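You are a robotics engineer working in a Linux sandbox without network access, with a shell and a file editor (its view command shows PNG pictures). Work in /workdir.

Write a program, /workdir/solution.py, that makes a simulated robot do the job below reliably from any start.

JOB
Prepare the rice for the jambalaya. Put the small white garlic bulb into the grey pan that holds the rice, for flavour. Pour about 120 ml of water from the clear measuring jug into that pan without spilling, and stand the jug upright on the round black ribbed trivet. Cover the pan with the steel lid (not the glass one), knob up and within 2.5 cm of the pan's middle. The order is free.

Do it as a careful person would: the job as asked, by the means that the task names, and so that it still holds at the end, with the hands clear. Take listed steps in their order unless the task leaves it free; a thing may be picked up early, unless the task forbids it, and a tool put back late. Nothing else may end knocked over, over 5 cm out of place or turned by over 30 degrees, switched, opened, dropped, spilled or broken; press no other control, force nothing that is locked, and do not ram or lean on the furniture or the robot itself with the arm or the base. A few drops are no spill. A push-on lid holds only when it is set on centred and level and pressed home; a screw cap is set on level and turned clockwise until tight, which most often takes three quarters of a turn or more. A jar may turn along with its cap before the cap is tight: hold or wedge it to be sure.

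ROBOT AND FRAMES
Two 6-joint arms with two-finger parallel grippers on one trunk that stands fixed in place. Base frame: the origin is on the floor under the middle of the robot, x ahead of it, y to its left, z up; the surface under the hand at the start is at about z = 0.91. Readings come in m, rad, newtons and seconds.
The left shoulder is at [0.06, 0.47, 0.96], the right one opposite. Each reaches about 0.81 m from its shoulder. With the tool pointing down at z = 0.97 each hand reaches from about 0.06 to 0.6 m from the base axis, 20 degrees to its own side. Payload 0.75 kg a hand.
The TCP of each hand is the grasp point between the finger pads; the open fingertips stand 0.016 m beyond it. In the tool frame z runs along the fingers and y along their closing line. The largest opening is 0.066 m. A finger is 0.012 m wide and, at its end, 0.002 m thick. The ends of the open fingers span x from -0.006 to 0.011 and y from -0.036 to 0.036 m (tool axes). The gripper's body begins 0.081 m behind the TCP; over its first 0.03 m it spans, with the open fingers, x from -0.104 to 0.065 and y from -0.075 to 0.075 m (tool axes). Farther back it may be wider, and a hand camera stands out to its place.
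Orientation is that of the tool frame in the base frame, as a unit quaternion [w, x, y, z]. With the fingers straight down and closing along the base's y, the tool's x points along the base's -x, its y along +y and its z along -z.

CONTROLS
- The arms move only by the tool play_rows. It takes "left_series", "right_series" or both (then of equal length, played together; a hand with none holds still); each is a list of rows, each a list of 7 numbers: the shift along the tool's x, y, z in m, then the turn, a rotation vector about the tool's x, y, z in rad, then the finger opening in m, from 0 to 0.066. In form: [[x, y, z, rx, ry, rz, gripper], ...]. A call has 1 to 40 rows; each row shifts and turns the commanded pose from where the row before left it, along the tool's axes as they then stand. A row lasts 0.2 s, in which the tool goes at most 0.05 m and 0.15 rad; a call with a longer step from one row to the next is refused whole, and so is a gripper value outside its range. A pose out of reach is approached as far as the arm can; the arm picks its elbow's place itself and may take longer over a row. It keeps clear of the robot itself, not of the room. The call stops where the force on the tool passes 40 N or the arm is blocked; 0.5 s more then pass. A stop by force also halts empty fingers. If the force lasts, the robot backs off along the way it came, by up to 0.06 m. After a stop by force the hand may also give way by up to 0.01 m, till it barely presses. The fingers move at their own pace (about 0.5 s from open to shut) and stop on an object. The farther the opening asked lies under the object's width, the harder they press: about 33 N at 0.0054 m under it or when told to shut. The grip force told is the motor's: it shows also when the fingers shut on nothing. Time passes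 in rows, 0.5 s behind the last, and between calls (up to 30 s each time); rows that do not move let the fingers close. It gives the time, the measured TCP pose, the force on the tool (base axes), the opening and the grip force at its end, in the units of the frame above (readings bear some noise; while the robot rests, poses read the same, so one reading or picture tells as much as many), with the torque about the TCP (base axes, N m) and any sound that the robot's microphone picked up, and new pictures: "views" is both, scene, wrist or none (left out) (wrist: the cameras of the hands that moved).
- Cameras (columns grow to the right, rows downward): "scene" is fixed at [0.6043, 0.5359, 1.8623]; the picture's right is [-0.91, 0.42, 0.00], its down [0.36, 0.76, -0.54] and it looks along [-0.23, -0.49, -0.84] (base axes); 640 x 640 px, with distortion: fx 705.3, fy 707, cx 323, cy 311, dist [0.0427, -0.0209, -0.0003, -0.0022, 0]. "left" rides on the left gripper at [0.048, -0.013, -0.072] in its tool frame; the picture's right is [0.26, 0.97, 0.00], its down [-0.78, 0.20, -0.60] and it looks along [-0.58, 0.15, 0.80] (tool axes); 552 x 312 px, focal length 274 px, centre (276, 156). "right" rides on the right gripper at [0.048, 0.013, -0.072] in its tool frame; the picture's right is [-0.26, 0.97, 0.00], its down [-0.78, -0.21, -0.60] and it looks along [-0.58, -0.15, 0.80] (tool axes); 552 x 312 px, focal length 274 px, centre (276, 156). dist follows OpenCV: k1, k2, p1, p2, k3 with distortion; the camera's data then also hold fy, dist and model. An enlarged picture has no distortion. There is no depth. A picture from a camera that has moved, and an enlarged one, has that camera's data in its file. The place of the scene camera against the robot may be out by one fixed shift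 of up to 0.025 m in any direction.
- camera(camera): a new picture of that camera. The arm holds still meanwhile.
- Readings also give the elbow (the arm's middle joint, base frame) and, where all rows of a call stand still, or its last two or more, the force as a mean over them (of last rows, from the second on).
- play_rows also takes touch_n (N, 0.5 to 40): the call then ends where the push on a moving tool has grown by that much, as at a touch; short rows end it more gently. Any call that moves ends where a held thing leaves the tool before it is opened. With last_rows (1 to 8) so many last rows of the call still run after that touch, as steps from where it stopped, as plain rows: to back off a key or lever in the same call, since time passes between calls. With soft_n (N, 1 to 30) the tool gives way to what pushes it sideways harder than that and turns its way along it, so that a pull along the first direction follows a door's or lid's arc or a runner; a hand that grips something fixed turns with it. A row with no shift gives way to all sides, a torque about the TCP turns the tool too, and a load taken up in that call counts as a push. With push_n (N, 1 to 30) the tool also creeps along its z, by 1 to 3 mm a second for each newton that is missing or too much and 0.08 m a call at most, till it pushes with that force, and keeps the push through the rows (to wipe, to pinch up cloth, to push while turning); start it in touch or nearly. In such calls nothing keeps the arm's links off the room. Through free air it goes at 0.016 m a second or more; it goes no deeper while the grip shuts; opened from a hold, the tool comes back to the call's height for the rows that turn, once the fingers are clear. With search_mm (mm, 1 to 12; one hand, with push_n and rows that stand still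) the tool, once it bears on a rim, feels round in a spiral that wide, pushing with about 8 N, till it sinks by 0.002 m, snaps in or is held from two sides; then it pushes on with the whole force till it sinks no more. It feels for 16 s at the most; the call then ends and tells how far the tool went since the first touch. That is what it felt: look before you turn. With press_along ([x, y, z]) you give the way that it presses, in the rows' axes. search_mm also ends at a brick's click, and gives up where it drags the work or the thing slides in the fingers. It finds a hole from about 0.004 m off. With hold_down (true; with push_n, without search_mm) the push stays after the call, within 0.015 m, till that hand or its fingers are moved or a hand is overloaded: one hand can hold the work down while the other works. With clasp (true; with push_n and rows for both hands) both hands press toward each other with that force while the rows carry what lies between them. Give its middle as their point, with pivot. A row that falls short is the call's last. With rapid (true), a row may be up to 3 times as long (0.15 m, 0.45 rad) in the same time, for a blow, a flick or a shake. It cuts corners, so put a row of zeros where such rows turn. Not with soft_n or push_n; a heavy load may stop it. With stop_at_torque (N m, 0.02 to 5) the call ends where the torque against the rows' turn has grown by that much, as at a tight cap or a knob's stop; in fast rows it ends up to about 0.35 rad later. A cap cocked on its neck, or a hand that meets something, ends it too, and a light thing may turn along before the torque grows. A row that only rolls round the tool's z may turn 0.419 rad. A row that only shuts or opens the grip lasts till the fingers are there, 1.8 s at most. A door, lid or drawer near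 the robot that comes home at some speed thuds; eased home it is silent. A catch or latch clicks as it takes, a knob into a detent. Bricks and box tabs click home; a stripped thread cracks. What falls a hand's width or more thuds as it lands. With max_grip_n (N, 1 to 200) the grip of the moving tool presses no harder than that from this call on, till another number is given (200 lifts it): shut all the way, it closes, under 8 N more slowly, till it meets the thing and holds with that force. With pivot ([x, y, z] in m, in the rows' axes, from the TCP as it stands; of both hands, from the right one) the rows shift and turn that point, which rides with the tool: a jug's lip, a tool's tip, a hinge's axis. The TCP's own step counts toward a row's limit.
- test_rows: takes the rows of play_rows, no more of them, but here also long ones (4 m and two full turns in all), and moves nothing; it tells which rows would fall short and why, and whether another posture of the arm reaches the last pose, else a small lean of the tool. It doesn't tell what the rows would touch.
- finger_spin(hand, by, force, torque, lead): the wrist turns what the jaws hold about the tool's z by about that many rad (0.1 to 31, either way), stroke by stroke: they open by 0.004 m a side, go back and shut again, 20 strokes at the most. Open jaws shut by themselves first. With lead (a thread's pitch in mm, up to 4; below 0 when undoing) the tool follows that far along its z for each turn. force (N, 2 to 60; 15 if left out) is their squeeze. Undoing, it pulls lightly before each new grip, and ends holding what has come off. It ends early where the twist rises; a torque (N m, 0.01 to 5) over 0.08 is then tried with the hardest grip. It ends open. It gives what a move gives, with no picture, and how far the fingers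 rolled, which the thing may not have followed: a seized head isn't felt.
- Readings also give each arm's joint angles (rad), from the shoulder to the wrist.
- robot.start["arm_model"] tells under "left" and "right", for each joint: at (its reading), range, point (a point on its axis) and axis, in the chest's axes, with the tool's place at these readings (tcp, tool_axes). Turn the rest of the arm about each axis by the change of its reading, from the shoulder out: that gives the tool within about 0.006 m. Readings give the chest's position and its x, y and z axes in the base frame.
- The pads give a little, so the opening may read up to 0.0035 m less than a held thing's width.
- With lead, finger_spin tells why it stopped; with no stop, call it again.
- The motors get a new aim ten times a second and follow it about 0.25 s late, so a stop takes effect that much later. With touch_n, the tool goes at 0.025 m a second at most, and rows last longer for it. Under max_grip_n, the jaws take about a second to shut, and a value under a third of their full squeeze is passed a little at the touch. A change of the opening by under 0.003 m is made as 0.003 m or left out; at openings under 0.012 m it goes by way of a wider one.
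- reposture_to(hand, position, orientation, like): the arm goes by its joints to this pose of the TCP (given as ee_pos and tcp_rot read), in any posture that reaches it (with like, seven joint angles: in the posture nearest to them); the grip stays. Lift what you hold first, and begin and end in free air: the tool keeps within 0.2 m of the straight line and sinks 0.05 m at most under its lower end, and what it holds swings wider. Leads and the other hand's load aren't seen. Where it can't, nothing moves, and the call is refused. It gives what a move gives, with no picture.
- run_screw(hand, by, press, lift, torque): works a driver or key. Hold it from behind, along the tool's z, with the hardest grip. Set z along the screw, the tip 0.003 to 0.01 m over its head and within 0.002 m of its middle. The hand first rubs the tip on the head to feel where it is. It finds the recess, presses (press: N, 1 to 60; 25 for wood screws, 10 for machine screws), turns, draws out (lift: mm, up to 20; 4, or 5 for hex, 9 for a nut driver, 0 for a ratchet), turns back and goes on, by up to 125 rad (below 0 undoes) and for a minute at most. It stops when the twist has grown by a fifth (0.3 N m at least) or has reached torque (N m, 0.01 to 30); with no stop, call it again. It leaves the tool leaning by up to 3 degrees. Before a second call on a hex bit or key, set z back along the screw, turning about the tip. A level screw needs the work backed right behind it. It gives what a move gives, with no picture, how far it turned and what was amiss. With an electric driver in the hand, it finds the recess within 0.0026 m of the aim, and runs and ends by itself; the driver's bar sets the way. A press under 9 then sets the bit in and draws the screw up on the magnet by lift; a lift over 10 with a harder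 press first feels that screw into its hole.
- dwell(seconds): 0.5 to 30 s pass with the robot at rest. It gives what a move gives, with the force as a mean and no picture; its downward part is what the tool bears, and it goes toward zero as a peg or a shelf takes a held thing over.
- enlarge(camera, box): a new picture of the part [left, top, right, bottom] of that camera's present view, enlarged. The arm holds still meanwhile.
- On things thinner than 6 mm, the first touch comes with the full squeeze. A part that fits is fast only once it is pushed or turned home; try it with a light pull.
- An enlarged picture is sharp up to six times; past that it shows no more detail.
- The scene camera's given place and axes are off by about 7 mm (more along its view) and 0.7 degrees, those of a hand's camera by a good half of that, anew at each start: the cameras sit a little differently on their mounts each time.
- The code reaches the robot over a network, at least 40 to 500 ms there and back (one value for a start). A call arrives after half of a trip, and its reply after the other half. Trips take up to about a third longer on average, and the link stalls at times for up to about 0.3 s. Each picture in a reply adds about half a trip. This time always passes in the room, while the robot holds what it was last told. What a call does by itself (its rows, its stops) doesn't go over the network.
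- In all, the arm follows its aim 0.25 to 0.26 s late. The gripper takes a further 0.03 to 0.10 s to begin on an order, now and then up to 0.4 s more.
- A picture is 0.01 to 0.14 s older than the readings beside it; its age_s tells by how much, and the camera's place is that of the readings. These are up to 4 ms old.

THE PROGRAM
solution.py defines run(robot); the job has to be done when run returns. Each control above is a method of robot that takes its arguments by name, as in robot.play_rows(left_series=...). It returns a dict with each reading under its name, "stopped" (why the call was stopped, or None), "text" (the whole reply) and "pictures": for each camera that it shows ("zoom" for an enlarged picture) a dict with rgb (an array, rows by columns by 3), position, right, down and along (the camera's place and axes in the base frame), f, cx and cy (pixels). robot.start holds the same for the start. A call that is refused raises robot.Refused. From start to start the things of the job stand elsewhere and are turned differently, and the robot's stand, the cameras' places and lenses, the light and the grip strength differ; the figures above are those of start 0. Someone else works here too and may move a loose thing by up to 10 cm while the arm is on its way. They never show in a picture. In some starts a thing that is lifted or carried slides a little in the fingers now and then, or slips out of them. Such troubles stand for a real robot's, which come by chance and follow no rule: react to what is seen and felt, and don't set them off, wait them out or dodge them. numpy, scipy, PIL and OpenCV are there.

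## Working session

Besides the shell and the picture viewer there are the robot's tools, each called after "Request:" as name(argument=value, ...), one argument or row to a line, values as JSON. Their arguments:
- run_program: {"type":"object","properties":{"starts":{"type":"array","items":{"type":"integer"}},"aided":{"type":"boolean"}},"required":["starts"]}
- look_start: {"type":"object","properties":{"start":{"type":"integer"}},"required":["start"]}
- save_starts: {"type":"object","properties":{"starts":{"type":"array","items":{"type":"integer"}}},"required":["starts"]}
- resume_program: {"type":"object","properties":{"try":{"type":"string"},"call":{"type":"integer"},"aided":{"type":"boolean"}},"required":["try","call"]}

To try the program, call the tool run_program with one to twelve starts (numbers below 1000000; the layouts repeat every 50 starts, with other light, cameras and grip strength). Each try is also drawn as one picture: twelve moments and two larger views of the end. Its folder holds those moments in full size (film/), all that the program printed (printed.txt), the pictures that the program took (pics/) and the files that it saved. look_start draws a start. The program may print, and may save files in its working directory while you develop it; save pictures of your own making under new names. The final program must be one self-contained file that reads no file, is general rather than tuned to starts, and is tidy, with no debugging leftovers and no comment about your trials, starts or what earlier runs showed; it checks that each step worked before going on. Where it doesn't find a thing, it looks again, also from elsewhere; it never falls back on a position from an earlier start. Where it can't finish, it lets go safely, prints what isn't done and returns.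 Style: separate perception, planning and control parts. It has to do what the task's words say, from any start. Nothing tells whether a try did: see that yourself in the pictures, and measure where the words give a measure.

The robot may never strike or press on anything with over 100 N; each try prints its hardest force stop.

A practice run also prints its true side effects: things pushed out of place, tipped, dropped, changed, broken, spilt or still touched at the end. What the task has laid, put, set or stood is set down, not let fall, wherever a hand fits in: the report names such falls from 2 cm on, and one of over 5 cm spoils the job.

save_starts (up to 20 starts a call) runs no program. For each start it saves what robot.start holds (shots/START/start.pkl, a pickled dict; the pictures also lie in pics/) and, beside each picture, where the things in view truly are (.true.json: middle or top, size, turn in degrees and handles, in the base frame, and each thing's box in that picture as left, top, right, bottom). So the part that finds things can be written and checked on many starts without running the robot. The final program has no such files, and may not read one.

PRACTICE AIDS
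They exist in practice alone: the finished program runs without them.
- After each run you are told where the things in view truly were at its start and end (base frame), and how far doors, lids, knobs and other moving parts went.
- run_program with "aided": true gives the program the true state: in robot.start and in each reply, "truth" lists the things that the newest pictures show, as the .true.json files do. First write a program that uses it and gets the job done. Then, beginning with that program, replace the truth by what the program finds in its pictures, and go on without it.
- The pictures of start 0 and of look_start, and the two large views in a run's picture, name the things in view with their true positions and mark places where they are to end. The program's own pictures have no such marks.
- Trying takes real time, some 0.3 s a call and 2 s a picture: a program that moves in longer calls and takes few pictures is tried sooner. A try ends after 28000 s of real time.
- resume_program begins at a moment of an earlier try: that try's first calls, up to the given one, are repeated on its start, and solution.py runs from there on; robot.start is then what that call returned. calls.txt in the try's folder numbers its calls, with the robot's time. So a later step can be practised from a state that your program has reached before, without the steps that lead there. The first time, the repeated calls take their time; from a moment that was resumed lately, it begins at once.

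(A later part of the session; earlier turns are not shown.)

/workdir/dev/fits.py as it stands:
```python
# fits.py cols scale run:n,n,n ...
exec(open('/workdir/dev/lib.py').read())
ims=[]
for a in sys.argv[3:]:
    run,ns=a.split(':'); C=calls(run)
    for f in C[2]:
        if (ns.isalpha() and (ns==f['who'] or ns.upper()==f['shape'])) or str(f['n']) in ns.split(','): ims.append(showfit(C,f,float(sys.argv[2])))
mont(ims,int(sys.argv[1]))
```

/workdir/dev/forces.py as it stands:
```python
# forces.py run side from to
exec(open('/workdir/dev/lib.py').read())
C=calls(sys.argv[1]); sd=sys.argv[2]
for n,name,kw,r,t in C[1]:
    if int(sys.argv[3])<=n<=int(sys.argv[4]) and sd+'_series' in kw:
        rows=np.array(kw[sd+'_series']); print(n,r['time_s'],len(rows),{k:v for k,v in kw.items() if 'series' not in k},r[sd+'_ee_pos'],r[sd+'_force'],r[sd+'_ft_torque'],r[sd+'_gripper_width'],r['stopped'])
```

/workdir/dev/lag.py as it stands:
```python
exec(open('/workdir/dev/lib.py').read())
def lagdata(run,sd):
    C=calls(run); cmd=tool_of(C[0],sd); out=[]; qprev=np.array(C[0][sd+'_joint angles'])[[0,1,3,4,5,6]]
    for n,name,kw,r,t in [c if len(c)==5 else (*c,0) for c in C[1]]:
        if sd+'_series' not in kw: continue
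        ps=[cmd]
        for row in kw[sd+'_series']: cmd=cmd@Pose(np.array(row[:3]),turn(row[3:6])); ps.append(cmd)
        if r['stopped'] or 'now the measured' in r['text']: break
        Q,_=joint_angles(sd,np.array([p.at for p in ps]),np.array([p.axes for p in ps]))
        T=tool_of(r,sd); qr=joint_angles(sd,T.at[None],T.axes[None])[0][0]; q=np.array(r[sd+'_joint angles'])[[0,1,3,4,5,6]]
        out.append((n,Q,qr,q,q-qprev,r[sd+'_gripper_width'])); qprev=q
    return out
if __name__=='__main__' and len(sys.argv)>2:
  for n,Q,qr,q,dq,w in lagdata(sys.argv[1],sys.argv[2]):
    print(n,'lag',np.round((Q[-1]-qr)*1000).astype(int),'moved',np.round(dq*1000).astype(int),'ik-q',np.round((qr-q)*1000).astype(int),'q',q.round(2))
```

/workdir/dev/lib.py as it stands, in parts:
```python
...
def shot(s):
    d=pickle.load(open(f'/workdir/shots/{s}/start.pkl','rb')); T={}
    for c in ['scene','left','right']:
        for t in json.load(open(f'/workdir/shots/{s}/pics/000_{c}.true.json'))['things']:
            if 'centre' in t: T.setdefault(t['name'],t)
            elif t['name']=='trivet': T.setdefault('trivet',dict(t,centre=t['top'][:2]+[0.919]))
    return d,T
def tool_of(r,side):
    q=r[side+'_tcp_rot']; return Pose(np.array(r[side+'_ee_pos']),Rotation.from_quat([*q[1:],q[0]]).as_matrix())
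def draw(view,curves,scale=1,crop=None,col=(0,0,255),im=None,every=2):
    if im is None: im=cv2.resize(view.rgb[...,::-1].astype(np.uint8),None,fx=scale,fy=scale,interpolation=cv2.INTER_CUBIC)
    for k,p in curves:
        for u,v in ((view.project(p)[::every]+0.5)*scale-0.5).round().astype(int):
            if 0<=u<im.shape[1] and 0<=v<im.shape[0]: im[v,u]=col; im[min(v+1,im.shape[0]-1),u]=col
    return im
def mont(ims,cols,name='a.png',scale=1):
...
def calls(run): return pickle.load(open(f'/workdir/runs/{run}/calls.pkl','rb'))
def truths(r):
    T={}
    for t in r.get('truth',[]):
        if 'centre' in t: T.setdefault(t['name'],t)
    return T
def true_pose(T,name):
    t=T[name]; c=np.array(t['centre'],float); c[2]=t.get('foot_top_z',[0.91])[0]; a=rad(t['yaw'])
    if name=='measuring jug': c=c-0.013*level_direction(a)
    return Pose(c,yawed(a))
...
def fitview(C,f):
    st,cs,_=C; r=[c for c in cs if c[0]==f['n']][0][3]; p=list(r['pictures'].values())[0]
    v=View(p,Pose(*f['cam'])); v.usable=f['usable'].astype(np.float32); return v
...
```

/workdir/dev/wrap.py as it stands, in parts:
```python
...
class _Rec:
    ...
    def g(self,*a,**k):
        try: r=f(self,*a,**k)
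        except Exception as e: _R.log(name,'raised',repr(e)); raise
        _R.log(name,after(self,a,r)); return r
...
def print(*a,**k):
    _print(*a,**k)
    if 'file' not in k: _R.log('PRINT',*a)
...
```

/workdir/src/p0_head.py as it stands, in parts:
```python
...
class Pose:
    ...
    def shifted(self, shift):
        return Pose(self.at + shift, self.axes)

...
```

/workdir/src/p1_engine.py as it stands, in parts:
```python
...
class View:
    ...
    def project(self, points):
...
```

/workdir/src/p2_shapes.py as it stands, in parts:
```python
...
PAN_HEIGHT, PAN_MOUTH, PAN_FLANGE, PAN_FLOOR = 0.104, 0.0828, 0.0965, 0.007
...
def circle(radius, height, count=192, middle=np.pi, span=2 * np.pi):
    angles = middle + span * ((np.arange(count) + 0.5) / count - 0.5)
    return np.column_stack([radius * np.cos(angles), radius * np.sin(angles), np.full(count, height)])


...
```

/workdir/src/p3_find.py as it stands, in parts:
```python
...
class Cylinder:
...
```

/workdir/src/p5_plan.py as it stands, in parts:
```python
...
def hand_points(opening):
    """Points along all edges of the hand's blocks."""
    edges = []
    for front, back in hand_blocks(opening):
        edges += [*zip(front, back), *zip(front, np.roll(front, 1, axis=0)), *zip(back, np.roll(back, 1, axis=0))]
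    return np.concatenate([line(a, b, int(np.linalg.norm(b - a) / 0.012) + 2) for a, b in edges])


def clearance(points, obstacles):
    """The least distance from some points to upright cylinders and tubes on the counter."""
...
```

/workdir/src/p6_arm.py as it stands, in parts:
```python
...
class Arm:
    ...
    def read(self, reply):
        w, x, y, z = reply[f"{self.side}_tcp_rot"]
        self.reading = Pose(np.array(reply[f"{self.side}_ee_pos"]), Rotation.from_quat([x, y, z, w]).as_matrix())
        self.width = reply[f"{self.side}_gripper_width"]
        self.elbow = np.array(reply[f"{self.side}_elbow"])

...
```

```bash
cd /workdir; for s in 27 7; do echo == $s; awk '/grip garlic/{p=1} p' runs/015_start$s/log.txt | cut -c1-200;  python3 dev/forces.py 015_start$s right 40 145 | cut -c1-150; done
```

```text
== 27
[26 34s] grip garlic width 0.0562 truth [0.473, 0.258, 0.936]
[28 37s] confirm pan sup 0.95 shown 1.00 shift [0, 0, 0] turn [-0. -0.  0.] tilt 0.0 ('vs true', [1, -41, 0], 0) 0.1s
[28 37s] plan the pan 7.35 [ 0.6039 -0.0326  0.97  ] heading 131 lean 42
[31 51s] settle left left [0, 2, 4] 0.5deg lead [-4, 1, 30] [-1.9 -1.9  0. ] offset [6, -45, -2] twist [ 0. -0. -0.]
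[32 51s] align pan sup 0.75 shown 0.42 shift [6, 1, -9] turn [ 3.  -2.6  0. ] tilt 4.0  0.2s
[32 51s] plan the pan 6.74 [ 0.5989 -0.0263  0.976 ] heading 121 lean 42
[34 58s] settle left left [0, 1, 2] 0.3deg lead [-1, -1, 7] [-0.9 -0.2 -0.1] offset [5, -40, 6] twist [-2.1  0.6 -3.4]
[35 58s] confirm pan sup 0.96 shown 0.82 shift [0, 0, 0] turn [ 0. -0. -0.] tilt 0.0 ('vs true', [1, -41, 0], 0) 0.1s
[38 65s] lower left [-3, 1, -22] truth [0.598, 0.012, 0.991]
[39 65s] confirm pan sup 0.95 shown 0.74 shift [0, 0, 0] turn [ 0. -0. -0.] tilt 0.0 ('vs true', [1, -41, 0], 0) 0.1s
[41 67s] release width 0.065 tool [ 0.6025 -0.0268  0.9978]
[47 82s] confirm jug sup 0.87 shown 1.00 shift [-2, -1, -3] turn [-0.2 -0.  -0. ] tilt 0.2 ('vs true', [-2, -45, -3], 0) 0.1s
[47 82s] heading merit 0.95 yaw 70.6 true 71
[49 87s] align jug sup 0.84 shown 0.59 shift [3, 53, 2] turn [ 1.1 -1.6  3.1] tilt 2.0  2.8s
[49 87s] plan the jug 1.89 [ 0.53   -0.2111  1.0015] heading -19 lean 76
[50 96s] settle right left [0, 1, -2] 0.1deg lead [0, 0, 0] [0. 0. 0.] offset [-3, -42, 3] twist [0.7 1.9 3. ]
[51 96s] align jug sup 0.60 shown 0.59 shift [11, -19, -5] turn [ 0.9  0.8 -1.1] tilt 1.2  1.0s
[53 101s] settle right left [0, -2, -1] 0.5deg lead [1, -2, -3] [ 0.1  0.1 -0.4] offset [-18, -23, 5] twist [0.2 0.9 1.8]
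[54 101s] align jug sup 0.67 shown 0.25 shift [-14, 17, 9] turn [ 0.4 -0.4 -4.5] tilt 0.6  0.1s
[56 106s] settle right left [-1, 0, 1] 0.3deg lead [0, 2, 2] [ 0.7  0.1 -0.1] offset [-12, -39, -6] twist [-4.   1.1  0.3]
[58 110s] settle right left [0, 0, 2] 0.4deg lead [2, 2, 2] [ 0.4 -0.1  0.3] offset [-12, -39, -6] twist [-4.   1.1  0.3]
[59 110s] align jug sup 0.84 shown 0.21 shift [-5, -7, 3] turn [-0.4  0.3  1.5] tilt 0.5  0.4s
[62 116s] settle right left [0, 0, 0] 0.0deg lead [-1, -1, 24] [ 2.4 -1.7 -0.1] offset [-5, -33, -8] twist [-2.7  1.   1. ]
[63 116s] grip jug width 0.0048 truth [0.491, -0.249, 0.984]
[65 119s] confirm pan sup 0.95 shown 1.00 shift [-3, 3, 0] turn [-0. -0.  0.] tilt 0.0 ('vs true', [1, -41, 0], 0) 0.1s
[65 119s] plan the side of the pan 1.21 [0.3647 0.1524 1.0963] heading 54 lean 76
[69 133s] settle right left [-2, -2, 14] 0.2deg lead [0, -6, 30] [ 2.6 -2.8  0. ] offset [-5, -33, -8] twist [-2.7  1.   1. ]
[70 133s] measure_load jug sup 0.93 shown 0.62 shift [-5, -24, 2] turn [-6.1  3.3 -1.8] tilt 6.8 ('vs true', [-7, -48, 12], 7) 1.1s
[74 143s] settle right left [-1, -2, 16] 0.9deg lead [-2, -6, 30] [ 2.  -2.2  0.2] offset [-7, -53, -8] twist [-2.7  1.   1. ]
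[75 143s] measure_load jug sup 0.88 shown 0.62 shift [0, 0, -1] turn [ 0.2  0.1 -0.2] tilt 0.7 ('vs true', [-3, -42, 4], 2) 0.1s
[79 148s] play_rows ['stopped in row 2 (right hand): the force on the tool passed its limit at 40 N (the readings are from after the stop); the commanded pose is now the measured one']
[79 148s] settle raised Setback('the right arm did not get through: stopped in row 2 (right hand): the force on the tool passed its limit at 40 N (the readings are from after the stop); the commanded 
[79 148s] PRINT Trying again, because the right arm did not get through: stopped in row 2 (right hand): the force on the tool passed its limit at 40 N (the readings are from after the stop); the comma
[80 148s] confirm pan sup 0.95 shown 1.00 shift [0, 0, 0] turn [-0. -0.  0.] tilt 0.0 ('vs true', [1, -41, 0], 0) 0.1s
[80 148s] plan the side of the pan inf [0.3128 0.0427 1.0963] heading 80 lean 83
[80 148s] PRINT Stopping, because there is no clear way to the side of the pan. Not done: pour the water, stand the jug on the trivet, cover the pan.
48 87.0 15 {} [0.3606, -0.3233, 1.1297] [-8.3, -5.0, -6.1] [-0.22, 0.27, -0.11] 0.066 None
50 96.4 17 {} [0.448, -0.1395, 1.0701] [1.7, 1.8, 5.5] [-0.16, 0.2, -0.21] 0.031 None
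52 99.9 9 {} [0.5063, -0.1713, 1.0107] [-0.8, -1.3, 4.6] [0.02, 0.14, 0.11] 0.0311 None
53 101.4 4 {} [0.5066, -0.1717, 1.0088] [0.4, 2.9, 4.6] [0.14, 0.14, 0.11] 0.0313 None
55 104.1 8 {} [0.5011, -0.1615, 1.0129] [-9.3, -15.3, 0.8] [0.01, -0.04, 0.28] 0.031 None
56 105.5 4 {} [0.5009, -0.1576, 1.0166] [-2.4, -4.5, 2.7] [-0.02, 0.06, -0.3] 0.031 None
57 108.5 12 {} [0.5396, -0.1736, 1.0052] [-12.7, -13.3, 0.8] [0.0, 0.03, -0.34] 0.031 None
58 109.7 3 {} [0.5417, -0.1717, 1.0054] [-9.3, -11.6, 1.9] [-0.04, 0.0, -0.24] 0.031 None
60 112.0 7 {} [0.5319, -0.1798, 0.9938] [13.6, 17.8, -5.5] [-0.11, -0.02, -0.37] 0.0308 None
61 114.0 7 {} [0.5336, -0.1785, 1.004] [-0.5, 0.0, -8.1] [0.04, 0.02, 0.35] 0.031 None
62 115.5 4 {} [0.5345, -0.1782, 1.0099] [0.1, -1.4, -8.4] [0.07, -0.02, 0.34] 0.031 None
63 116.5 1 {} [0.5347, -0.1781, 1.0106] [3.5, 4.0, -2.1] [0.13, -0.13, 0.1] 0.0048 None
64 118.7 8 {} [0.5352, -0.177, 1.0238] [1.8, 1.1, -14.7] [0.45, -0.35, 0.39] 0.0046 None
66 127.5 38 {} [0.3697, 0.1872, 1.0894] [1.1, 3.4, 1.8] [0.2, 0.44, -0.31] 0.0044 None
67 129.6 7 {} [0.3693, 0.1883, 1.0894] [1.6, 12.2, -0.2] [0.32, 0.49, -0.23] 0.0044 None
68 131.6 7 {} [0.3693, 0.1883, 1.0892] [-3.4, -11.2, -9.7] [0.55, 0.19, 0.24] 0.0044 None
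69 133.0 4 {} [0.3711, 0.1881, 1.0908] [6.6, 24.2, -4.7] [0.24, 0.44, -0.32] 0.0044 None
71 137.1 11 {} [0.3731, 0.2061, 1.0829] [-5.9, -22.3, 0.6] [0.35, 0.4, -0.06] 0.0044 None
72 139.3 8 {} [0.3718, 0.2086, 1.0942] [-4.7, -18.1, -3.0] [0.39, 0.22, 0.18] 0.0044 None
73 141.2 6 {} [0.3723, 0.2088, 1.0973] [4.4, 10.9, -6.0] [0.41, 0.43, 0.28] 0.0044 None
74 142.6 4 {} [0.3723, 0.2079, 1.0891] [6.7, 20.9, -7.5] [0.4, 0.44, 0.27] 0.0046 None
76 143.9 2 {} [0.3718, 0.2079, 1.0872] [5.3, 21.1, -9.9] [0.26, 0.22, -0.34] 0.0046 None
77 145.1 3 {} [0.371, 0.207, 1.0719] [6.8, 21.4, -15.2] [0.28, 0.23, -0.3] 0.0044 None
78 146.5 4 {} [0.3715, 0.2065, 1.0714] [13.3, 31.8, -15.2] [0.37, 0.47, 0.1] 0.0044 None
79 147.9 2 {} [0.3712, 0.2055, 1.0637] [-1.9, -4.9, -2.0] [0.26, 0.12, -0.07] 0.0044 stopped in row 2 (right hand): the force on the tool passed its l
== 7
[28 37s] grip garlic width 0.0536 truth [0.492, 0.264, 0.936]
[30 40s] confirm pan sup 0.96 shown 1.00 shift [0, 0, 0] turn [ 0. -0. -0.] tilt 0.0 ('vs true', [15, 13, 0], 0) 0.1s
[30 40s] plan the pan 3.30 [0.436  0.0727 0.942 ] heading -24 lean 0
[32 47s] settle left left [0, 1, 2] 0.6deg lead [-3, 3, 14] [-2.  -0.9  0.2] offset [24, 10, 0] twist [ 0.  0. -0.]
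[33 47s] align pan sup 0.81 shown 0.30 shift [20, 3, 3] turn [ 2.9 -1.8  0. ] tilt 3.4  0.2s
[33 47s] plan the pan 3.26 [0.4361 0.0728 0.942 ] heading -23 lean 0
[34 51s] settle left left [1, 2, -2] 0.8deg lead [0, 0, 0] [0. 0. 0.] offset [8, 13, 0] twist [ 3.3  0.4 -0.9]
[35 51s] confirm pan sup 0.96 shown 0.84 shift [0, 0, 0] turn [ 0.  0. -0.] tilt 0.0 ('vs true', [15, 13, 0], 0) 0.1s
[38 58s] lower left [-1, 1, 0] truth [0.428, 0.056, 0.942]
[39 58s] confirm pan sup 0.95 shown 0.54 shift [-1, 0, -1] turn [ 0.1 -0.   0. ] tilt 0.1 ('vs true', [15, 13, -1], 0) 0.1s
[41 60s] release width 0.0659 tool [0.4375 0.0722 0.9408]
[47 72s] confirm jug sup 0.87 shown 1.00 shift [-4, -2, -5] turn [-0.2  0.   0. ] tilt 0.2 ('vs true', [4, 11, -5], 0) 0.2s
[47 72s] heading merit 0.95 yaw -82.5 true -82
[49 77s] align jug sup 0.69 shown 0.91 shift [-2, -7, 5] turn [ 0.7 -2.3 -6.3] tilt 2.4  2.4s
[49 77s] plan the jug 0.77 [ 0.3921 -0.3364  0.9992] heading 8 lean 57
[50 83s] settle right left [0, -3, 1] 0.8deg lead [0, 0, 0] [0. 0. 0.] offset [14, -5, 1] twist [-1.4  2.2 -6.2]
[51 83s] align jug sup 0.57 shown 0.32 shift [17, -11, -2] turn [-2.1 -5.   1.1] tilt 5.5  1.4s
[53 89s] settle right left [0, 0, 0] 0.2deg lead [-1, 0, -4] [-0.4  0.6  0.1] offset [6, 3, 4] twist [-2.9  7.1 -3.9]
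[54 89s] align jug sup 0.79 shown 0.20 shift [15, -3, 6] turn [-1.1  0.3  0.2] tilt 1.1  0.2s
[56 92s] settle right left [1, 0, 1] 0.2deg lead [2, 1, 1] [ 0.2  0.4 -0.1] offset [-10, 6, -3] twist [-3.2  6.7 -2.8]
[59 99s] play_rows ['stopped in row 6 (right hand): the force on the tool passed its limit at 40 N (the readings are from after the stop); the commanded pose is now the measured one']
[59 99s] settle raised Setback('the right arm did not get through: stopped in row 6 (right hand): the force on the tool passed its limit at 40 N (the readings are from after the stop); the commanded p
[59 99s] PRINT Trying again, because the right arm did not get through: stopped in row 6 (right hand): the force on the tool passed its limit at 40 N (the readings are from after the stop); the comman
[62 108s] confirm jug sup 0.72 shown 1.00 shift [7, -6, -19] turn [-1.   0.3  0. ] tilt 1.1 ('vs true', [-13, 1, -19], 0) 0.1s
[62 108s] heading merit 0.73 yaw -75.9 true -78
[64 112s] align jug sup 0.55 shown 0.55 shift [85, 16, 5] turn [ 3.7 -1.1 -0.4] tilt 3.8  2.7s
[64 112s] plan the jug 2.95 [ 0.4259 -0.3294  1.0015] heading 28 lean 76
[65 119s] settle right left [0, 1, -3] 0.5deg lead [0, 0, 0] [0. 0. 0.] offset [-92, -4, 1] twist [-0.7  9.5 -3.6]
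[66 119s] align jug sup 0.53 shown 0.41 shift [20, -23, 18] turn [-2.5  2.1  0.6] tilt 3.2  1.0s
[67 123s] settle right left [1, 0, -1] 0.6deg lead [0, 0, 0] [0. 0. 0.] offset [-115, 17, -25] twist [-1.1  6.6 -2.3]
[68 123s] align jug sup 0.42 shown 0.19 REJECTED shift [3, -10, -2] turn [-0.  -0.   0.7] tilt 0.0  0.1s
[69 123s] confirm jug sup 0.80 shown 0.93 shift [2, 1, -5] turn [-0.1  0.1  0. ] tilt 0.2 ('vs true', [4, 11, -5], 0) 0.1s
[69 123s] heading merit 0.88 yaw -74.9 true -74
[70 125s] settle right left [1, 0, 0] 0.6deg lead [0, 0, 0] [0. 0. 0.] offset [-115, 17, -25] twist [-1.1  6.6 -2.3]
[72 129s] settle right left [0, 1, 0] 0.4deg lead [2, 1, 1] [-0.5 -0.5  0.2] offset [-115, 17, -25] twist [-1.1  6.6 -2.3]
[73 129s] align jug sup 0.24 shown 0.16 REJECTED shift [9, 1, -3] turn [ 0.1 -0.  -0.3] tilt 0.1  0.1s
[74 129s] confirm jug sup 0.76 shown 0.80 shift [6, -3, -5] turn [-0.2 -0.6 -0. ] tilt 0.7 ('vs true', [4, 10, -5], 0) 0.2s
[74 129s] heading merit 0.81 yaw -53.3 true -52
[74 129s] PRINT Stopping, because the jug is not where it was. Not done: pour the water, stand the jug on the trivet, cover the pan.
48 76.6 14 {} [0.24, -0.3054, 1.1304] [-5.6, -8.9, -8.5] [-0.13, 0.21, 0.02] 0.0659 None
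50 83.3 13 {} [0.3163, -0.337, 1.0925] [7.1, 5.5, 7.5] [-0.18, 0.41, -0.1] 0.031 None
52 87.3 11 {} [0.3498, -0.3448, 1.0238] [2.5, -3.1, 7.1] [0.19, 0.15, 0.29] 0.031 None
53 88.7 4 {} [0.3485, -0.3444, 1.0196] [-0.1, 1.6, 5.8] [-0.07, 0.01, -0.27] 0.031 None
55 91.0 7 {} [0.3614, -0.3482, 1.0215] [-7.6, -7.1, -4.8] [0.03, -0.01, 0.2] 0.031 None
56 92.5 4 {} [0.3635, -0.3474, 1.0255] [-5.8, -8.7, -4.9] [0.12, -0.02, 0.37] 0.031 None
57 95.5 12 {} [0.3996, -0.3413, 1.0149] [-16.6, -6.2, 11.2] [0.8, 0.65, 0.14] 0.031 None
58 97.3 6 {} [0.4024, -0.3404, 1.0143] [-19.8, -8.6, 18.0] [1.4, 0.92, 0.33] 0.031 None
59 99.3 6 {} [0.4041, -0.3397, 1.016] [3.1, 0.8, 4.0] [0.13, 0.18, 0.21] 0.031 stopped in row 6 (right hand): the force on the tool passed its limit a
60 101.5 8 {} [0.3552, -0.3492, 1.0226] [11.9, 6.9, 0.0] [0.11, -0.04, 0.35] 0.031 None
61 107.5 27 {} [0.238, -0.5889, 1.1582] [-6.2, 4.6, -11.2] [-0.19, -0.28, -0.02] 0.031 None
63 111.9 15 {} [0.2723, -0.3048, 1.1114] [-8.1, -7.2, -8.3] [-0.29, 0.19, 0.0] 0.031 None
65 119.2 15 {} [0.4376, -0.3693, 1.0742] [1.1, -1.6, 7.4] [-0.03, 0.21, 0.27] 0.031 None
67 122.7 9 {} [0.5014, -0.3674, 1.0381] [-3.2, 1.7, 5.3] [-0.2, 0.32, -0.1] 0.031 None
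70 124.7 2 {} [0.5014, -0.3677, 1.0379] [-2.0, 1.6, 4.6] [-0.11, 0.25, -0.13] 0.031 None
71 127.7 12 {} [0.5384, -0.3484, 1.0255] [-14.6, -3.1, 1.3] [0.26, -0.13, 0.22] 0.031 None
72 128.9 3 {} [0.541, -0.3474, 1.0264] [-14.0, -3.6, 1.5] [0.34, -0.15, 0.15] 0.031 None
```

```bash
cd /workdir; python3 dev/lag.py 015_start27 right | tail -16;  python3 dev/lag.py 015_start15 right | tail -42 | cut -c1-90; python3 - <<'EOF'
exec(open('/workdir/dev/lib.py').read())
C=calls('015_start27')
for c in C[1]:
    if c[0] in (76,77,78,79): print(c[0],np.array(c[2]['right_series']).round(4)); print(c[3]['right_joint angles'])
EOF
```

```text
60 lag [  0 -43   6  -1  -3   3] moved [  0 -41 108 -26 -42  28] ik-q [ 0 -2  0  1  0 -1] q [ 0.89  0.53  1.56 -1.5   1.19  1.97]
61 lag [  0 -43  -8   3   1   4] moved [  0  -6 -25   7  12 -12] ik-q [ 1  1 -2  0  3 -1] q [ 0.89  0.52  1.53 -1.5   1.2   1.96]
62 lag [  1 -39 -10   2   1   4] moved [  0  -1 -17   6   7  -2] ik-q [ 1 -2  2  0  1  1] q [ 0.89  0.52  1.52 -1.49  1.21  1.96]
63 lag [  1 -39  -8   2   1  -7] moved [ 0 -2  0  0  2 12] ik-q [ 0  0  0  0 -1  0] q [ 0.89  0.52  1.52 -1.49  1.21  1.97]
64 lag [  1 -54 -17  -1   6 -35] moved [  0 -16 -28  28   2 -45] ik-q [ 0 -1  1  1 -1  1] q [ 0.89  0.51  1.49 -1.46  1.22  1.93]
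66 lag [ -1 -16  -3 -13  -9 -14] moved [ 330  210 -606  487 -803 -986] ik-q [ 0 -1  4 -6 -3  7] q [ 1.22  0.72  0.88 -0.98  0.41  0.94]
67 lag [ -2 -31 -10 -11  -5 -22] moved [  0   1   6 -17 -12  -4] ik-q [-1 -1  0 -1 -2  3] q [ 1.22  0.72  0.89 -0.99  0.4   0.94]
68 lag [ -1 -44 -17 -32  -2   2] moved [ -2  -1  -2  23  -2 -33] ik-q [-1  0 -1  1  0  0] q [ 1.22  0.72  0.88 -0.97  0.4   0.9 ]
69 lag [ -1 -56  -3 -19  -2 -11] moved [  0   0  12 -96 -14 105] ik-q [  0  -1   3 -11   0  12] q [ 1.22  0.72  0.9  -1.07  0.38  1.01]
71 lag [  0 -16 -17 -17  -7  -7] moved [  -2   75  -61 -219  -59  241] ik-q [  1  -2   4 -10  -3  10] q [ 1.22  0.79  0.84 -1.28  0.32  1.25]
72 lag [ -1 -30 -11 -33  -7   2] moved [  2   1 -23   0 -11 -16] ik-q [ 0  0  0 -1  2  2] q [ 1.22  0.79  0.81 -1.28  0.31  1.23]
73 lag [ -1 -45  -5  -9  -2 -16] moved [ -2   0   0 -43  -3  28] ik-q [ 1  0  0  0 -1  2] q [ 1.22  0.79  0.81 -1.33  0.31  1.26]
74 lag [ -1 -60  -1 -20  -3  -2] moved [  0   0  20 -25   0  31] ik-q [ 1 -1  1 -4  1  4] q [ 1.22  0.79  0.83 -1.35  0.31  1.29]
76 lag [ -1 -63  -1 -15  -3 -14] moved [ 0 -1  5  2 -2  0] ik-q [ 1 -1  2 -6 -1  7] q [ 1.22  0.79  0.84 -1.35  0.31  1.29]
77 lag [ -1 -78 -10 -16   1 -14] moved [   0    0   45 -106  -11  108] ik-q [  1  -1   2 -11   1  13] q [ 1.22  0.79  0.88 -1.46  0.3   1.4 ]
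78 lag [ -1 -85  -3   4   3 -27] moved [   0   -2   23 -170    2  170] ik-q [ 0  0  0  0 -1  2] q [ 1.22  0.79  0.91 -1.63  0.3   1.57]
63 lag [  1 -10   5  -4  -4   4] moved [ 0  0  0 -3  0  4] ik-q [ 0  0  1 -1  0  3] q [ 0.
64 lag [  1 -43 -12   0   1 -17] moved [   0   -6  -27   99    7 -110] ik-q [ 0  1  1 -2  
66 lag [ -2 -13   1 -12 -11 -15] moved [ 593  268 -662  501  -41 -766] ik-q [ 1 -1  1 -2  
67 lag [ -3 -24  -6  -5  -6 -26] moved [  0   1   7 -19 -13   0] ik-q [-1 -2  2  0 -2 -1] 
68 lag [ -4 -37 -12  -8  -7 -20] moved [  0   0   0   9   2 -18] ik-q [-1 -1  0  0  1  0] 
69 lag [ -6 -47 -14 -10  -8 -19] moved [-1 -1 -7  1  2  0] ik-q [ 0 -1  2 -1  0  1] q [ 1.
71 lag [ -1 -12 -18   0   2 -36] moved [  45   17  -65  121  174 -126] ik-q [ 1  0  2 -4  
72 lag [ -2 -23 -14  -5  -9 -27] moved [  2   2 -22   2  14 -36] ik-q [-1 -1  1  1 -1  0] 
73 lag [ -3 -34 -10 -10  -4 -19] moved [  0   0  -2   0 -14  -2] ik-q [-1 -1  2  1 -1 -1] 
74 lag [ -4 -44  -9  -5  -4 -21] moved [ 0  0  4 -7  4  5] ik-q [ 0 -2  1 -3 -2  3] q [ 1.
76 lag [ -5 -50  -3   2 -13 -33] moved [ 0 -2  6 -7 -7  2] ik-q [-1  0  1 -1  0  1] q [ 1.
77 lag [ -4 -63   2 -10 -13 -20] moved [ -4  -2   6  15  -9 -16] ik-q [-1 -1  2  2 -3 -2] 
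78 lag [ -3 -61   2 -12 -16 -20] moved [  0 -15  28 -21 -16  30] ik-q [ 0 -1  1 -2  0  2] 
79 lag [ -3 -60  -7   7 -10 -38] moved [  0  -2  12 -22 -10  17] ik-q [ 0  1 -1 -2  0  4] 
81 lag [ -2 -57  -8  -5 -10 -30] moved [ 0  0  0 12  0 -5] ik-q [ 0 -1  0  1 -1  1] q [ 1.
82 lag [ -2 -54 -13   0  -7 -38] moved [ 0  0 -2  0  0  0] ik-q [ 0 -1  0 -2 -1  4] q [ 1.
83 lag [ -1 -50 -17  -5  -4 -27] moved [  0  -2  -2  10   0 -19] ik-q [ 1  1 -1  1  2  1] 
84 lag [ -2 -46 -13  -7  -8 -19] moved [  0   0 -10   0   5   0] ik-q [ 2  0  0 -1  2  2] 
87 lag [ -1  -7  -1 -18 -14 -15] moved [-874  278 -412    6  238   31] ik-q [-1 -1  1  0 -
88 lag [ -2  -9  -3 -16 -15 -15] moved [ -2  38   7 -20 -28  34] ik-q [ 1 -1  0 -1  0  3] 
89 lag [ -4 -16 -10 -14 -12 -32] moved [  0   0   0 -14 -14   1] ik-q [ 1 -2  3 -3 -3  4] 
90 lag [ -3 -24 -15 -16  -8 -31] moved [ -2   0  -2  -3  -4 -14] ik-q [ 0 -1  3  2 -2  0] 
91 lag [ -3 -31 -11 -16  -7 -25] moved [ 0  2 -8  2  4 -8] ik-q [ 1 -2  1 -2 -2  1] q [ 0.
93 lag [  1 -61  -1 -12 -12 -27] moved [  4 -58 136   0 -98  -7] ik-q [-1 -1  3 -2 -2  0] 
94 lag [  1 -62   1 -18 -13 -17] moved [  3 -33  45 -14 -28  26] ik-q [ 1  0  1 -4  0  4] 
95 lag [  0 -60   0 -19 -14 -16] moved [  2  -9  16 -13  -7  17] ik-q [ 1  2 -3 -1  2  2] 
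96 lag [ -1 -57  -4 -20 -12 -13] moved [ 0  0  0  0 -2  0] ik-q [0 0 0 1 1 0] q [ 0.69  0.
98 lag [ -4 -58  -4 -10 -13 -26] moved [ 0 -2  1  0  0  0] ik-q [ 0  0  2 -2  0  5] q [ 0.
99 lag [ -3 -56  -9  -4  -7 -32] moved [-3  0  0  0 -3  0] ik-q [-1  0  1  1 -1  1] q [ 0.
100 lag [ -3 -54 -12  -8  -3 -28] moved [  0   0   0  11   0 -12] ik-q [ 0  0 -2  0  2  0]
101 lag [ -2 -51 -16  -9   2 -26] moved [-2 -1  0  0  0  0] ik-q [ 1 -1  1 -2  1  3] q [ 0
103 lag [ -2 -51 -13 -12   1 -22] moved [ 0  0  0 -2  0  0] ik-q [ 1 -1  0 -1  0  3] q [ 0
104 lag [ -1 -47 -20 -12   4 -28] moved [ 0 -2 -1 -2  5  9] ik-q [ 1 -1  2 -1 -1  2] q [ 0
105 lag [  1 -43 -23 -11   3 -32] moved [ 0  0 -2 -1  4  0] ik-q [ 0  0 -1  0 -1 -1] q [ 0
106 lag [  2 -38 -20  -9  -1 -31] moved [  2   0 -10   3   7 -11] ik-q [ 0 -1  0  0 -1  2]
108 lag [ -2 -24  -1 -10 -13 -19] moved [   3   -4  136 -132  -93  173] ik-q [ 0  1 -1  1 
109 lag [-11  -8   9   5  -2  -6] moved [  9   0  38 -75 -44  68] ik-q [ 0  0  0 -1 -2  1]
110 lag [0 0 0 0 0 0] moved [ 0  0  0 -2  0  0] ik-q [ 0 -1  0  1 -1  1] q [ 0.7   0.58  1
111 lag [-1  0  0  4 -1 -6] moved [0 0 0 0 0 4] ik-q [ 1  0  0 -3 -1  3] q [ 0.7   0.58  1
112 lag [-1  0  0  4 -1 -5] moved [ 2  0 -2  0  0  0] ik-q [-1  0  2 -3 -1  2] q [ 0.7   0
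113 lag [  0 -40   4  -6  -7   3] moved [  59 -160  260 -157    7  181] ik-q [ 1 -1  2 -4 
114 lag [ 18   3 -23 -14   8  12] moved [-1180  -920   159  1129  1231 -1698] ik-q [ 0 -2 
76 [[-0.0006  0.0003 -0.0009 -0.0036  0.0014 -0.0045  0.    ]
 [ 0.      0.      0.      0.      0.      0.      0.    ]]
[1.218, 0.791, 0.0, 0.838, -1.351, 0.309, 1.293]
77 [[ 0.0001 -0.0005 -0.0012  0.0004 -0.0068  0.0006  0.    ]
 [ 0.0001 -0.0005 -0.0012  0.0004 -0.0068  0.0006  0.    ]
 [ 0.      0.      0.      0.      0.      0.      0.    ]]
[1.218, 0.791, 0.0, 0.883, -1.457, 0.298, 1.401]
78 [[ 0.0001 -0.0003 -0.0005  0.0015 -0.0071  0.002   0.    ]
 [ 0.     -0.0003 -0.0005  0.0015 -0.0071  0.002   0.    ]
 [ 0.     -0.0003 -0.0005  0.0015 -0.0071  0.002   0.    ]
 [ 0.      0.      0.      0.      0.      0.      0.    ]]
[1.218, 0.789, 0.0, 0.906, -1.627, 0.3, 1.571]
79 [[ 0.0001 -0.0004 -0.0013  0.0017  0.003   0.0052  0.    ]
 [ 0.      0.      0.      0.      0.      0.      0.    ]]
[1.218, 0.789, 0.0, 0.92, -1.599, 0.298, 1.585]
```

```bash
cd /workdir; python3 dev/fits.py 3 1 015_start7:49,51,54 015_start27:49,51,54,59 015_start15:47,49,52,59 015_start7:64
```

```text
(no output)
```

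View /workdir/pics/a.png

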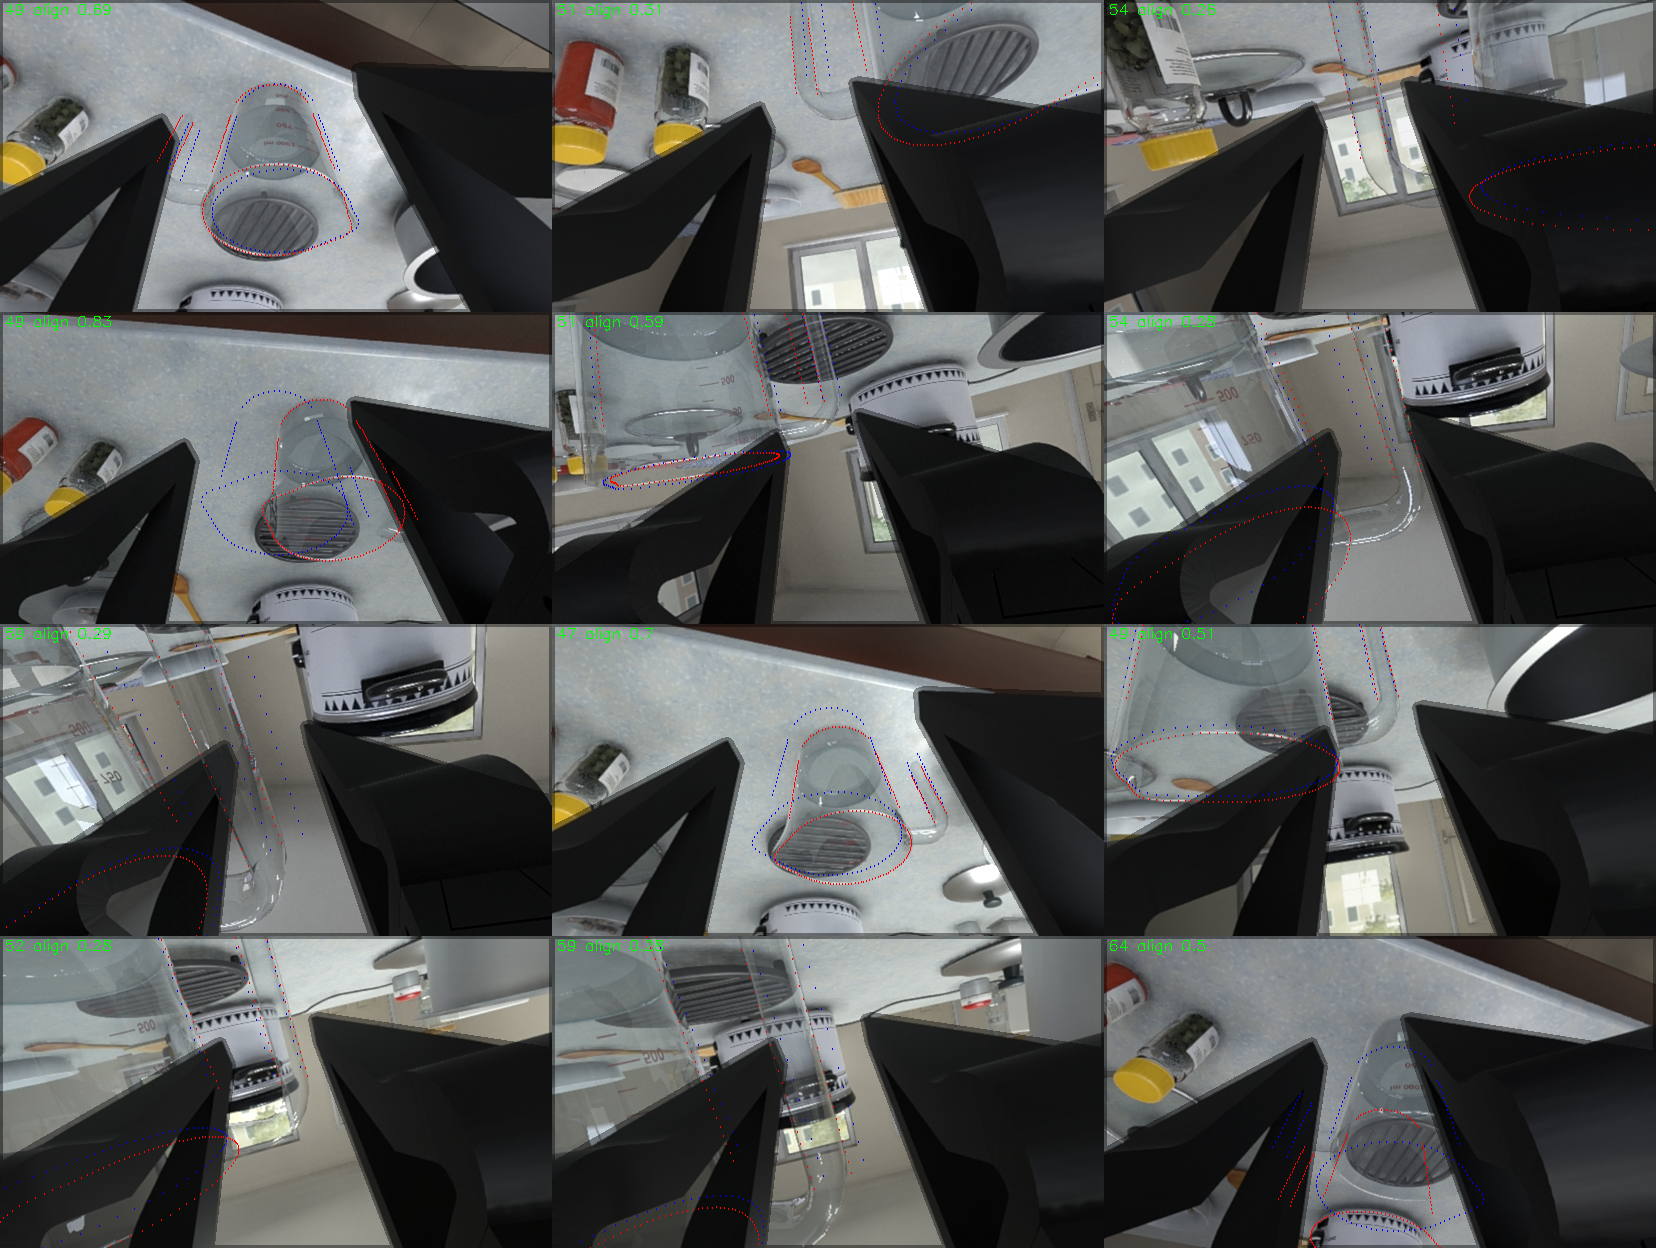

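```bash
cd /workdir; python3 - <<'EOF'
exec(open('/workdir/dev/lib.py').read())
C=calls('015_start27')
for c in C[1]:
    if 30<=c[0]<=44:
        T=truths(c[3]); print(c[0],c[1],c[3].get('left_ee_pos'),c[3].get('left_force'),T.get('garlic bulb',{}).get('centre'))
E=np.array([shot(s)[0]['pictures']['scene']['position'] for s in range(50)]); print(E.min(0),E.max(0)); print(E[:12])
EOF
python3 dev/fits.py 3 0.85 015_start7:69,74 015_start15:75,97 015_start27:75,39
```

```text
30 play_rows [0.5876, 0.0419, 1.0619] [13.9, -9.0, -1.4] [0.59, 0.041, 1.063]
31 play_rows [0.5856, 0.0412, 1.0726] [-2.3, 0.4, -9.0] [0.588, 0.041, 1.074]
32 camera None None [0.588, 0.041, 1.074]
33 play_rows [0.5951, 0.015, 1.0359] [-26.4, 19.3, -7.5] [0.597, 0.014, 1.036]
34 play_rows [0.5942, 0.0127, 1.0414] [1.7, -0.7, 3.7] [0.596, 0.012, 1.042]
35 enlarge None None [0.596, 0.012, 1.042]
36 play_rows [0.596, 0.0151, 0.9927] [15.1, -8.3, 13.0] [0.597, 0.014, 0.992]
37 play_rows [0.5973, 0.0134, 0.9917] [19.2, -11.0, 21.6] [0.598, 0.012, 0.991]
38 play_rows [0.5974, 0.0132, 0.9916] [-25.4, 18.0, -3.0] [0.598, 0.012, 0.991]
39 enlarge None None [0.598, 0.012, 0.991]
40 play_rows [0.5977, 0.0136, 0.9916] [-9.6, 8.4, 1.5] [0.615, -0.016, 0.943]
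41 play_rows [0.5978, 0.0136, 0.9916] [-9.8, 7.7, 2.4] [0.615, -0.016, 0.943]
42 play_rows [0.596, 0.0088, 1.056] [9.5, -7.8, -2.7] [0.614, -0.016, 0.943]
43 camera None None [0.614, -0.016, 0.943]
44 play_rows [0.4113, 0.1377, 1.1088] [21.1, -18.3, 14.5] [0.614, -0.016, 0.942]
[-0.0486 -0.9033  1.6179] [1.1877 0.9083 2.0516]
[[ 0.6043  0.5359  1.8623]
 [-0.0486 -0.463   1.7692]
 [ 0.9464 -0.8477  1.8254]
 [ 0.6763 -0.6035  1.8112]
 [ 0.937  -0.1389  1.8676]
 [ 0.6361  0.5836  1.7771]
 [ 0.82   -0.6849  1.6513]
 [ 1.1744  0.2242  1.7394]
 [ 0.9887 -0.4664  1.7595]
 [ 0.5587 -0.6524  1.752 ]
 [ 1.0195 -0.2632  1.8392]
 [ 1.006  -0.5111  1.7663]]
```

View /workdir/pics/a.png

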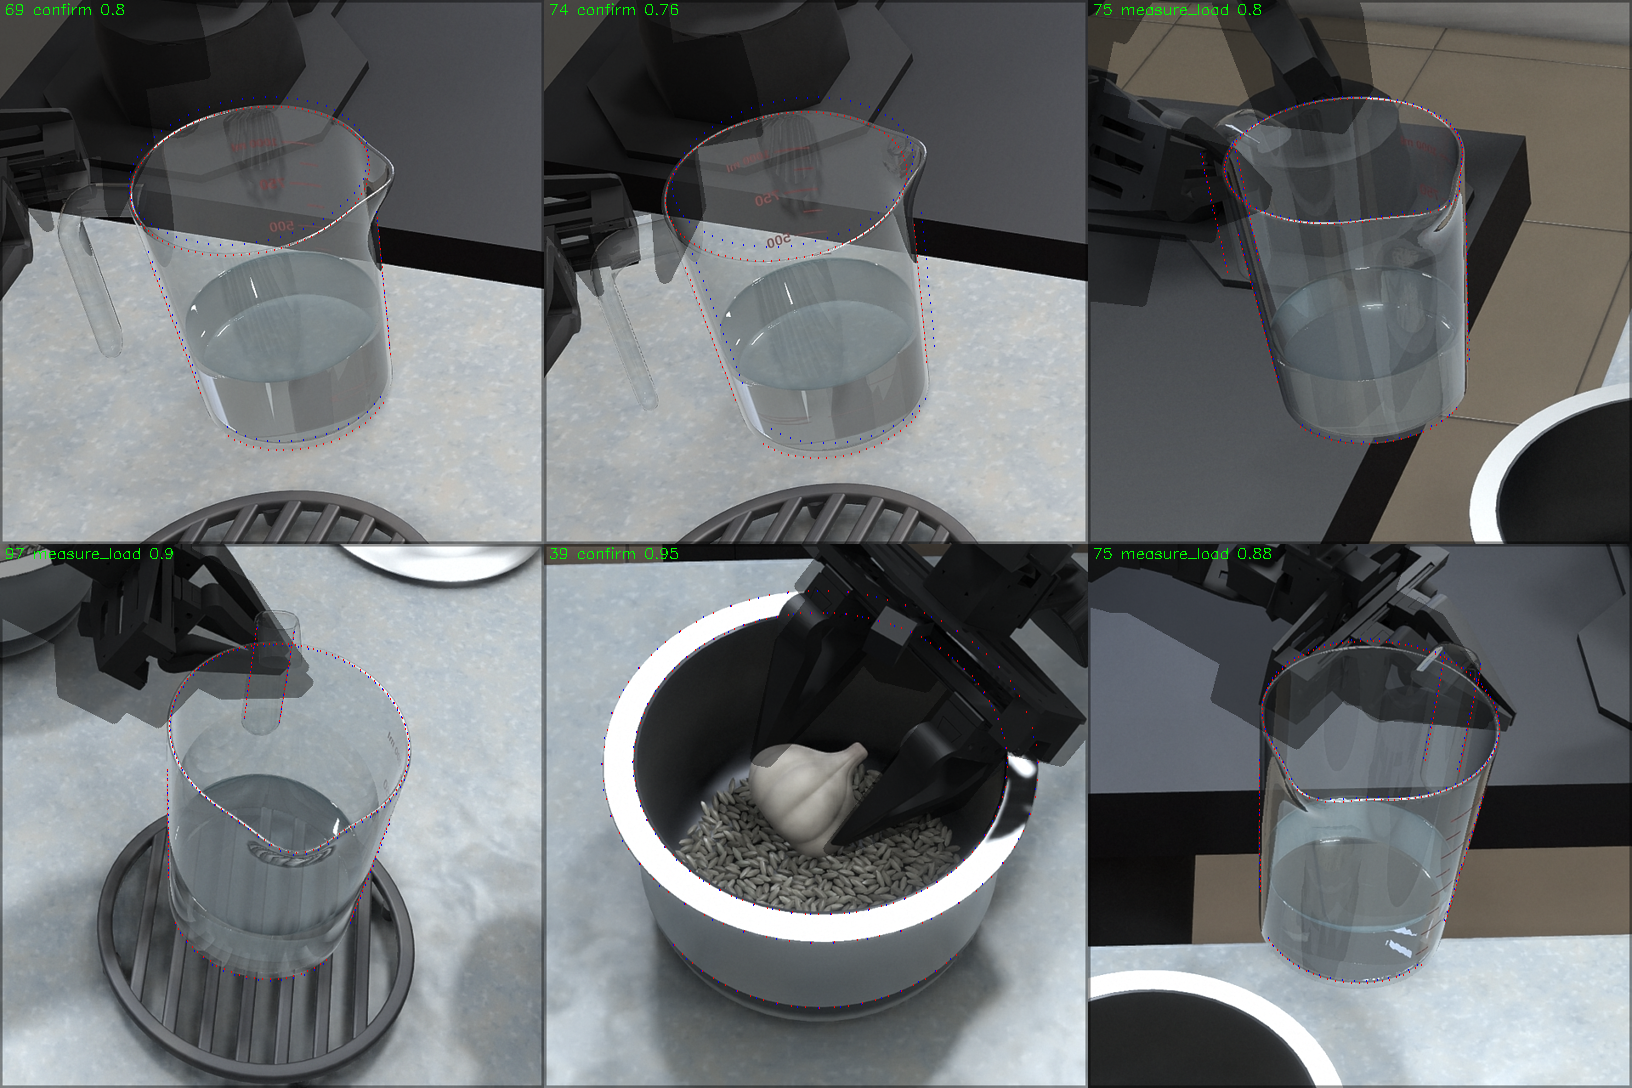

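```bash
cd /workdir; python3 - <<'EOF'
exec(open('/workdir/dev/lib.py').read())
for run,n in [('015_start27',37),('015_start0',37)]:
    C=calls(run); r=[c for c in C[1] if c[0]==n][0][3]; T=tool_of(r,'left'); tr=truths(C[0]); p=true_pose(tr,'rice pan')
    print(T.at,'lean',np.degrees(np.arccos(-T.axes[2,2])),'y tilt',np.degrees(np.arcsin(T.axes[2,1])),r['left_joint angles'],truths(r).get('garlic bulb'))
    ob=[Cylinder(p.at[0],p.at[1],PAN_FLANGE,PAN_HEIGHT,hollow=PAN_MOUTH)]
    P=hand_points(0.056); g=np.array([clearance(T(q)[None],ob) for q in P]); 
    for i in np.argsort(g)[:4]: print('  ',g[i].round(4),P[i])
f=[f for f in calls('015_start27')[2] if f['n']==39][0]; C=calls('015_start27'); v=fitview(C,f)
im=cv2.resize(v.rgb[...,::-1].astype(np.uint8),None,fx=2,fy=2,interpolation=cv2.INTER_CUBIC); im=(255*(im/255)**0.55).astype(np.uint8)
T=tool_of([c for c in C[1] if c[0]==38][0][3],'left').shifted([0.001,-0.041,0])
draw(v,[('',T(hand_points(0.056)))],2,im=im,every=1)
for u,w in ((v.project(T(hand_points(0.056)))+0.5)*2).astype(int): cv2.circle(im,(u,w),2,(0,0,255),-1)
mont([im[:900,400:]],1)
EOF
```

```text
[0.5973 0.0134 0.9917] lean 44.72935155402449 y tilt -3.976316796784599 [0.642, 0.899, 0.0, 0.562, 0.271, 0.944, 2.656] {'name': 'garlic bulb', 'centre': [0.598, 0.012, 0.991], 'size': [0.056, 0.056, 0.051], 'yaw': -98.0, 'tilt': 57, 'foot_top_z': [0.946, 1.036]}
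   0.0049 [-0.0195  0.0518 -0.058 ]
   0.0099 [-0.0195  0.0518 -0.0695]
   0.0105 [-0.0195  0.0518 -0.0465]
   0.0125 [-0.0195 -0.0518 -0.058 ]
[ 0.5139 -0.0158  0.9568] lean 30.392999399561152 y tilt 0.5408856756249905 [0.763, 0.894, 0.0, 0.585, 0.208, 1.171, 2.744] {'name': 'garlic bulb', 'centre': [0.511, -0.019, 0.958], 'size': [0.056, 0.056, 0.051], 'yaw': 173.0, 'tilt': 46, 'foot_top_z': [0.912, 1.004]}
   0.0009 [-0.022  -0.0635 -0.081 ]
   0.001 [-0.022  -0.0519 -0.081 ]
   0.0021 [-0.022   0.0519 -0.081 ]
   0.0021 [-0.022   0.0635 -0.081 ]
```

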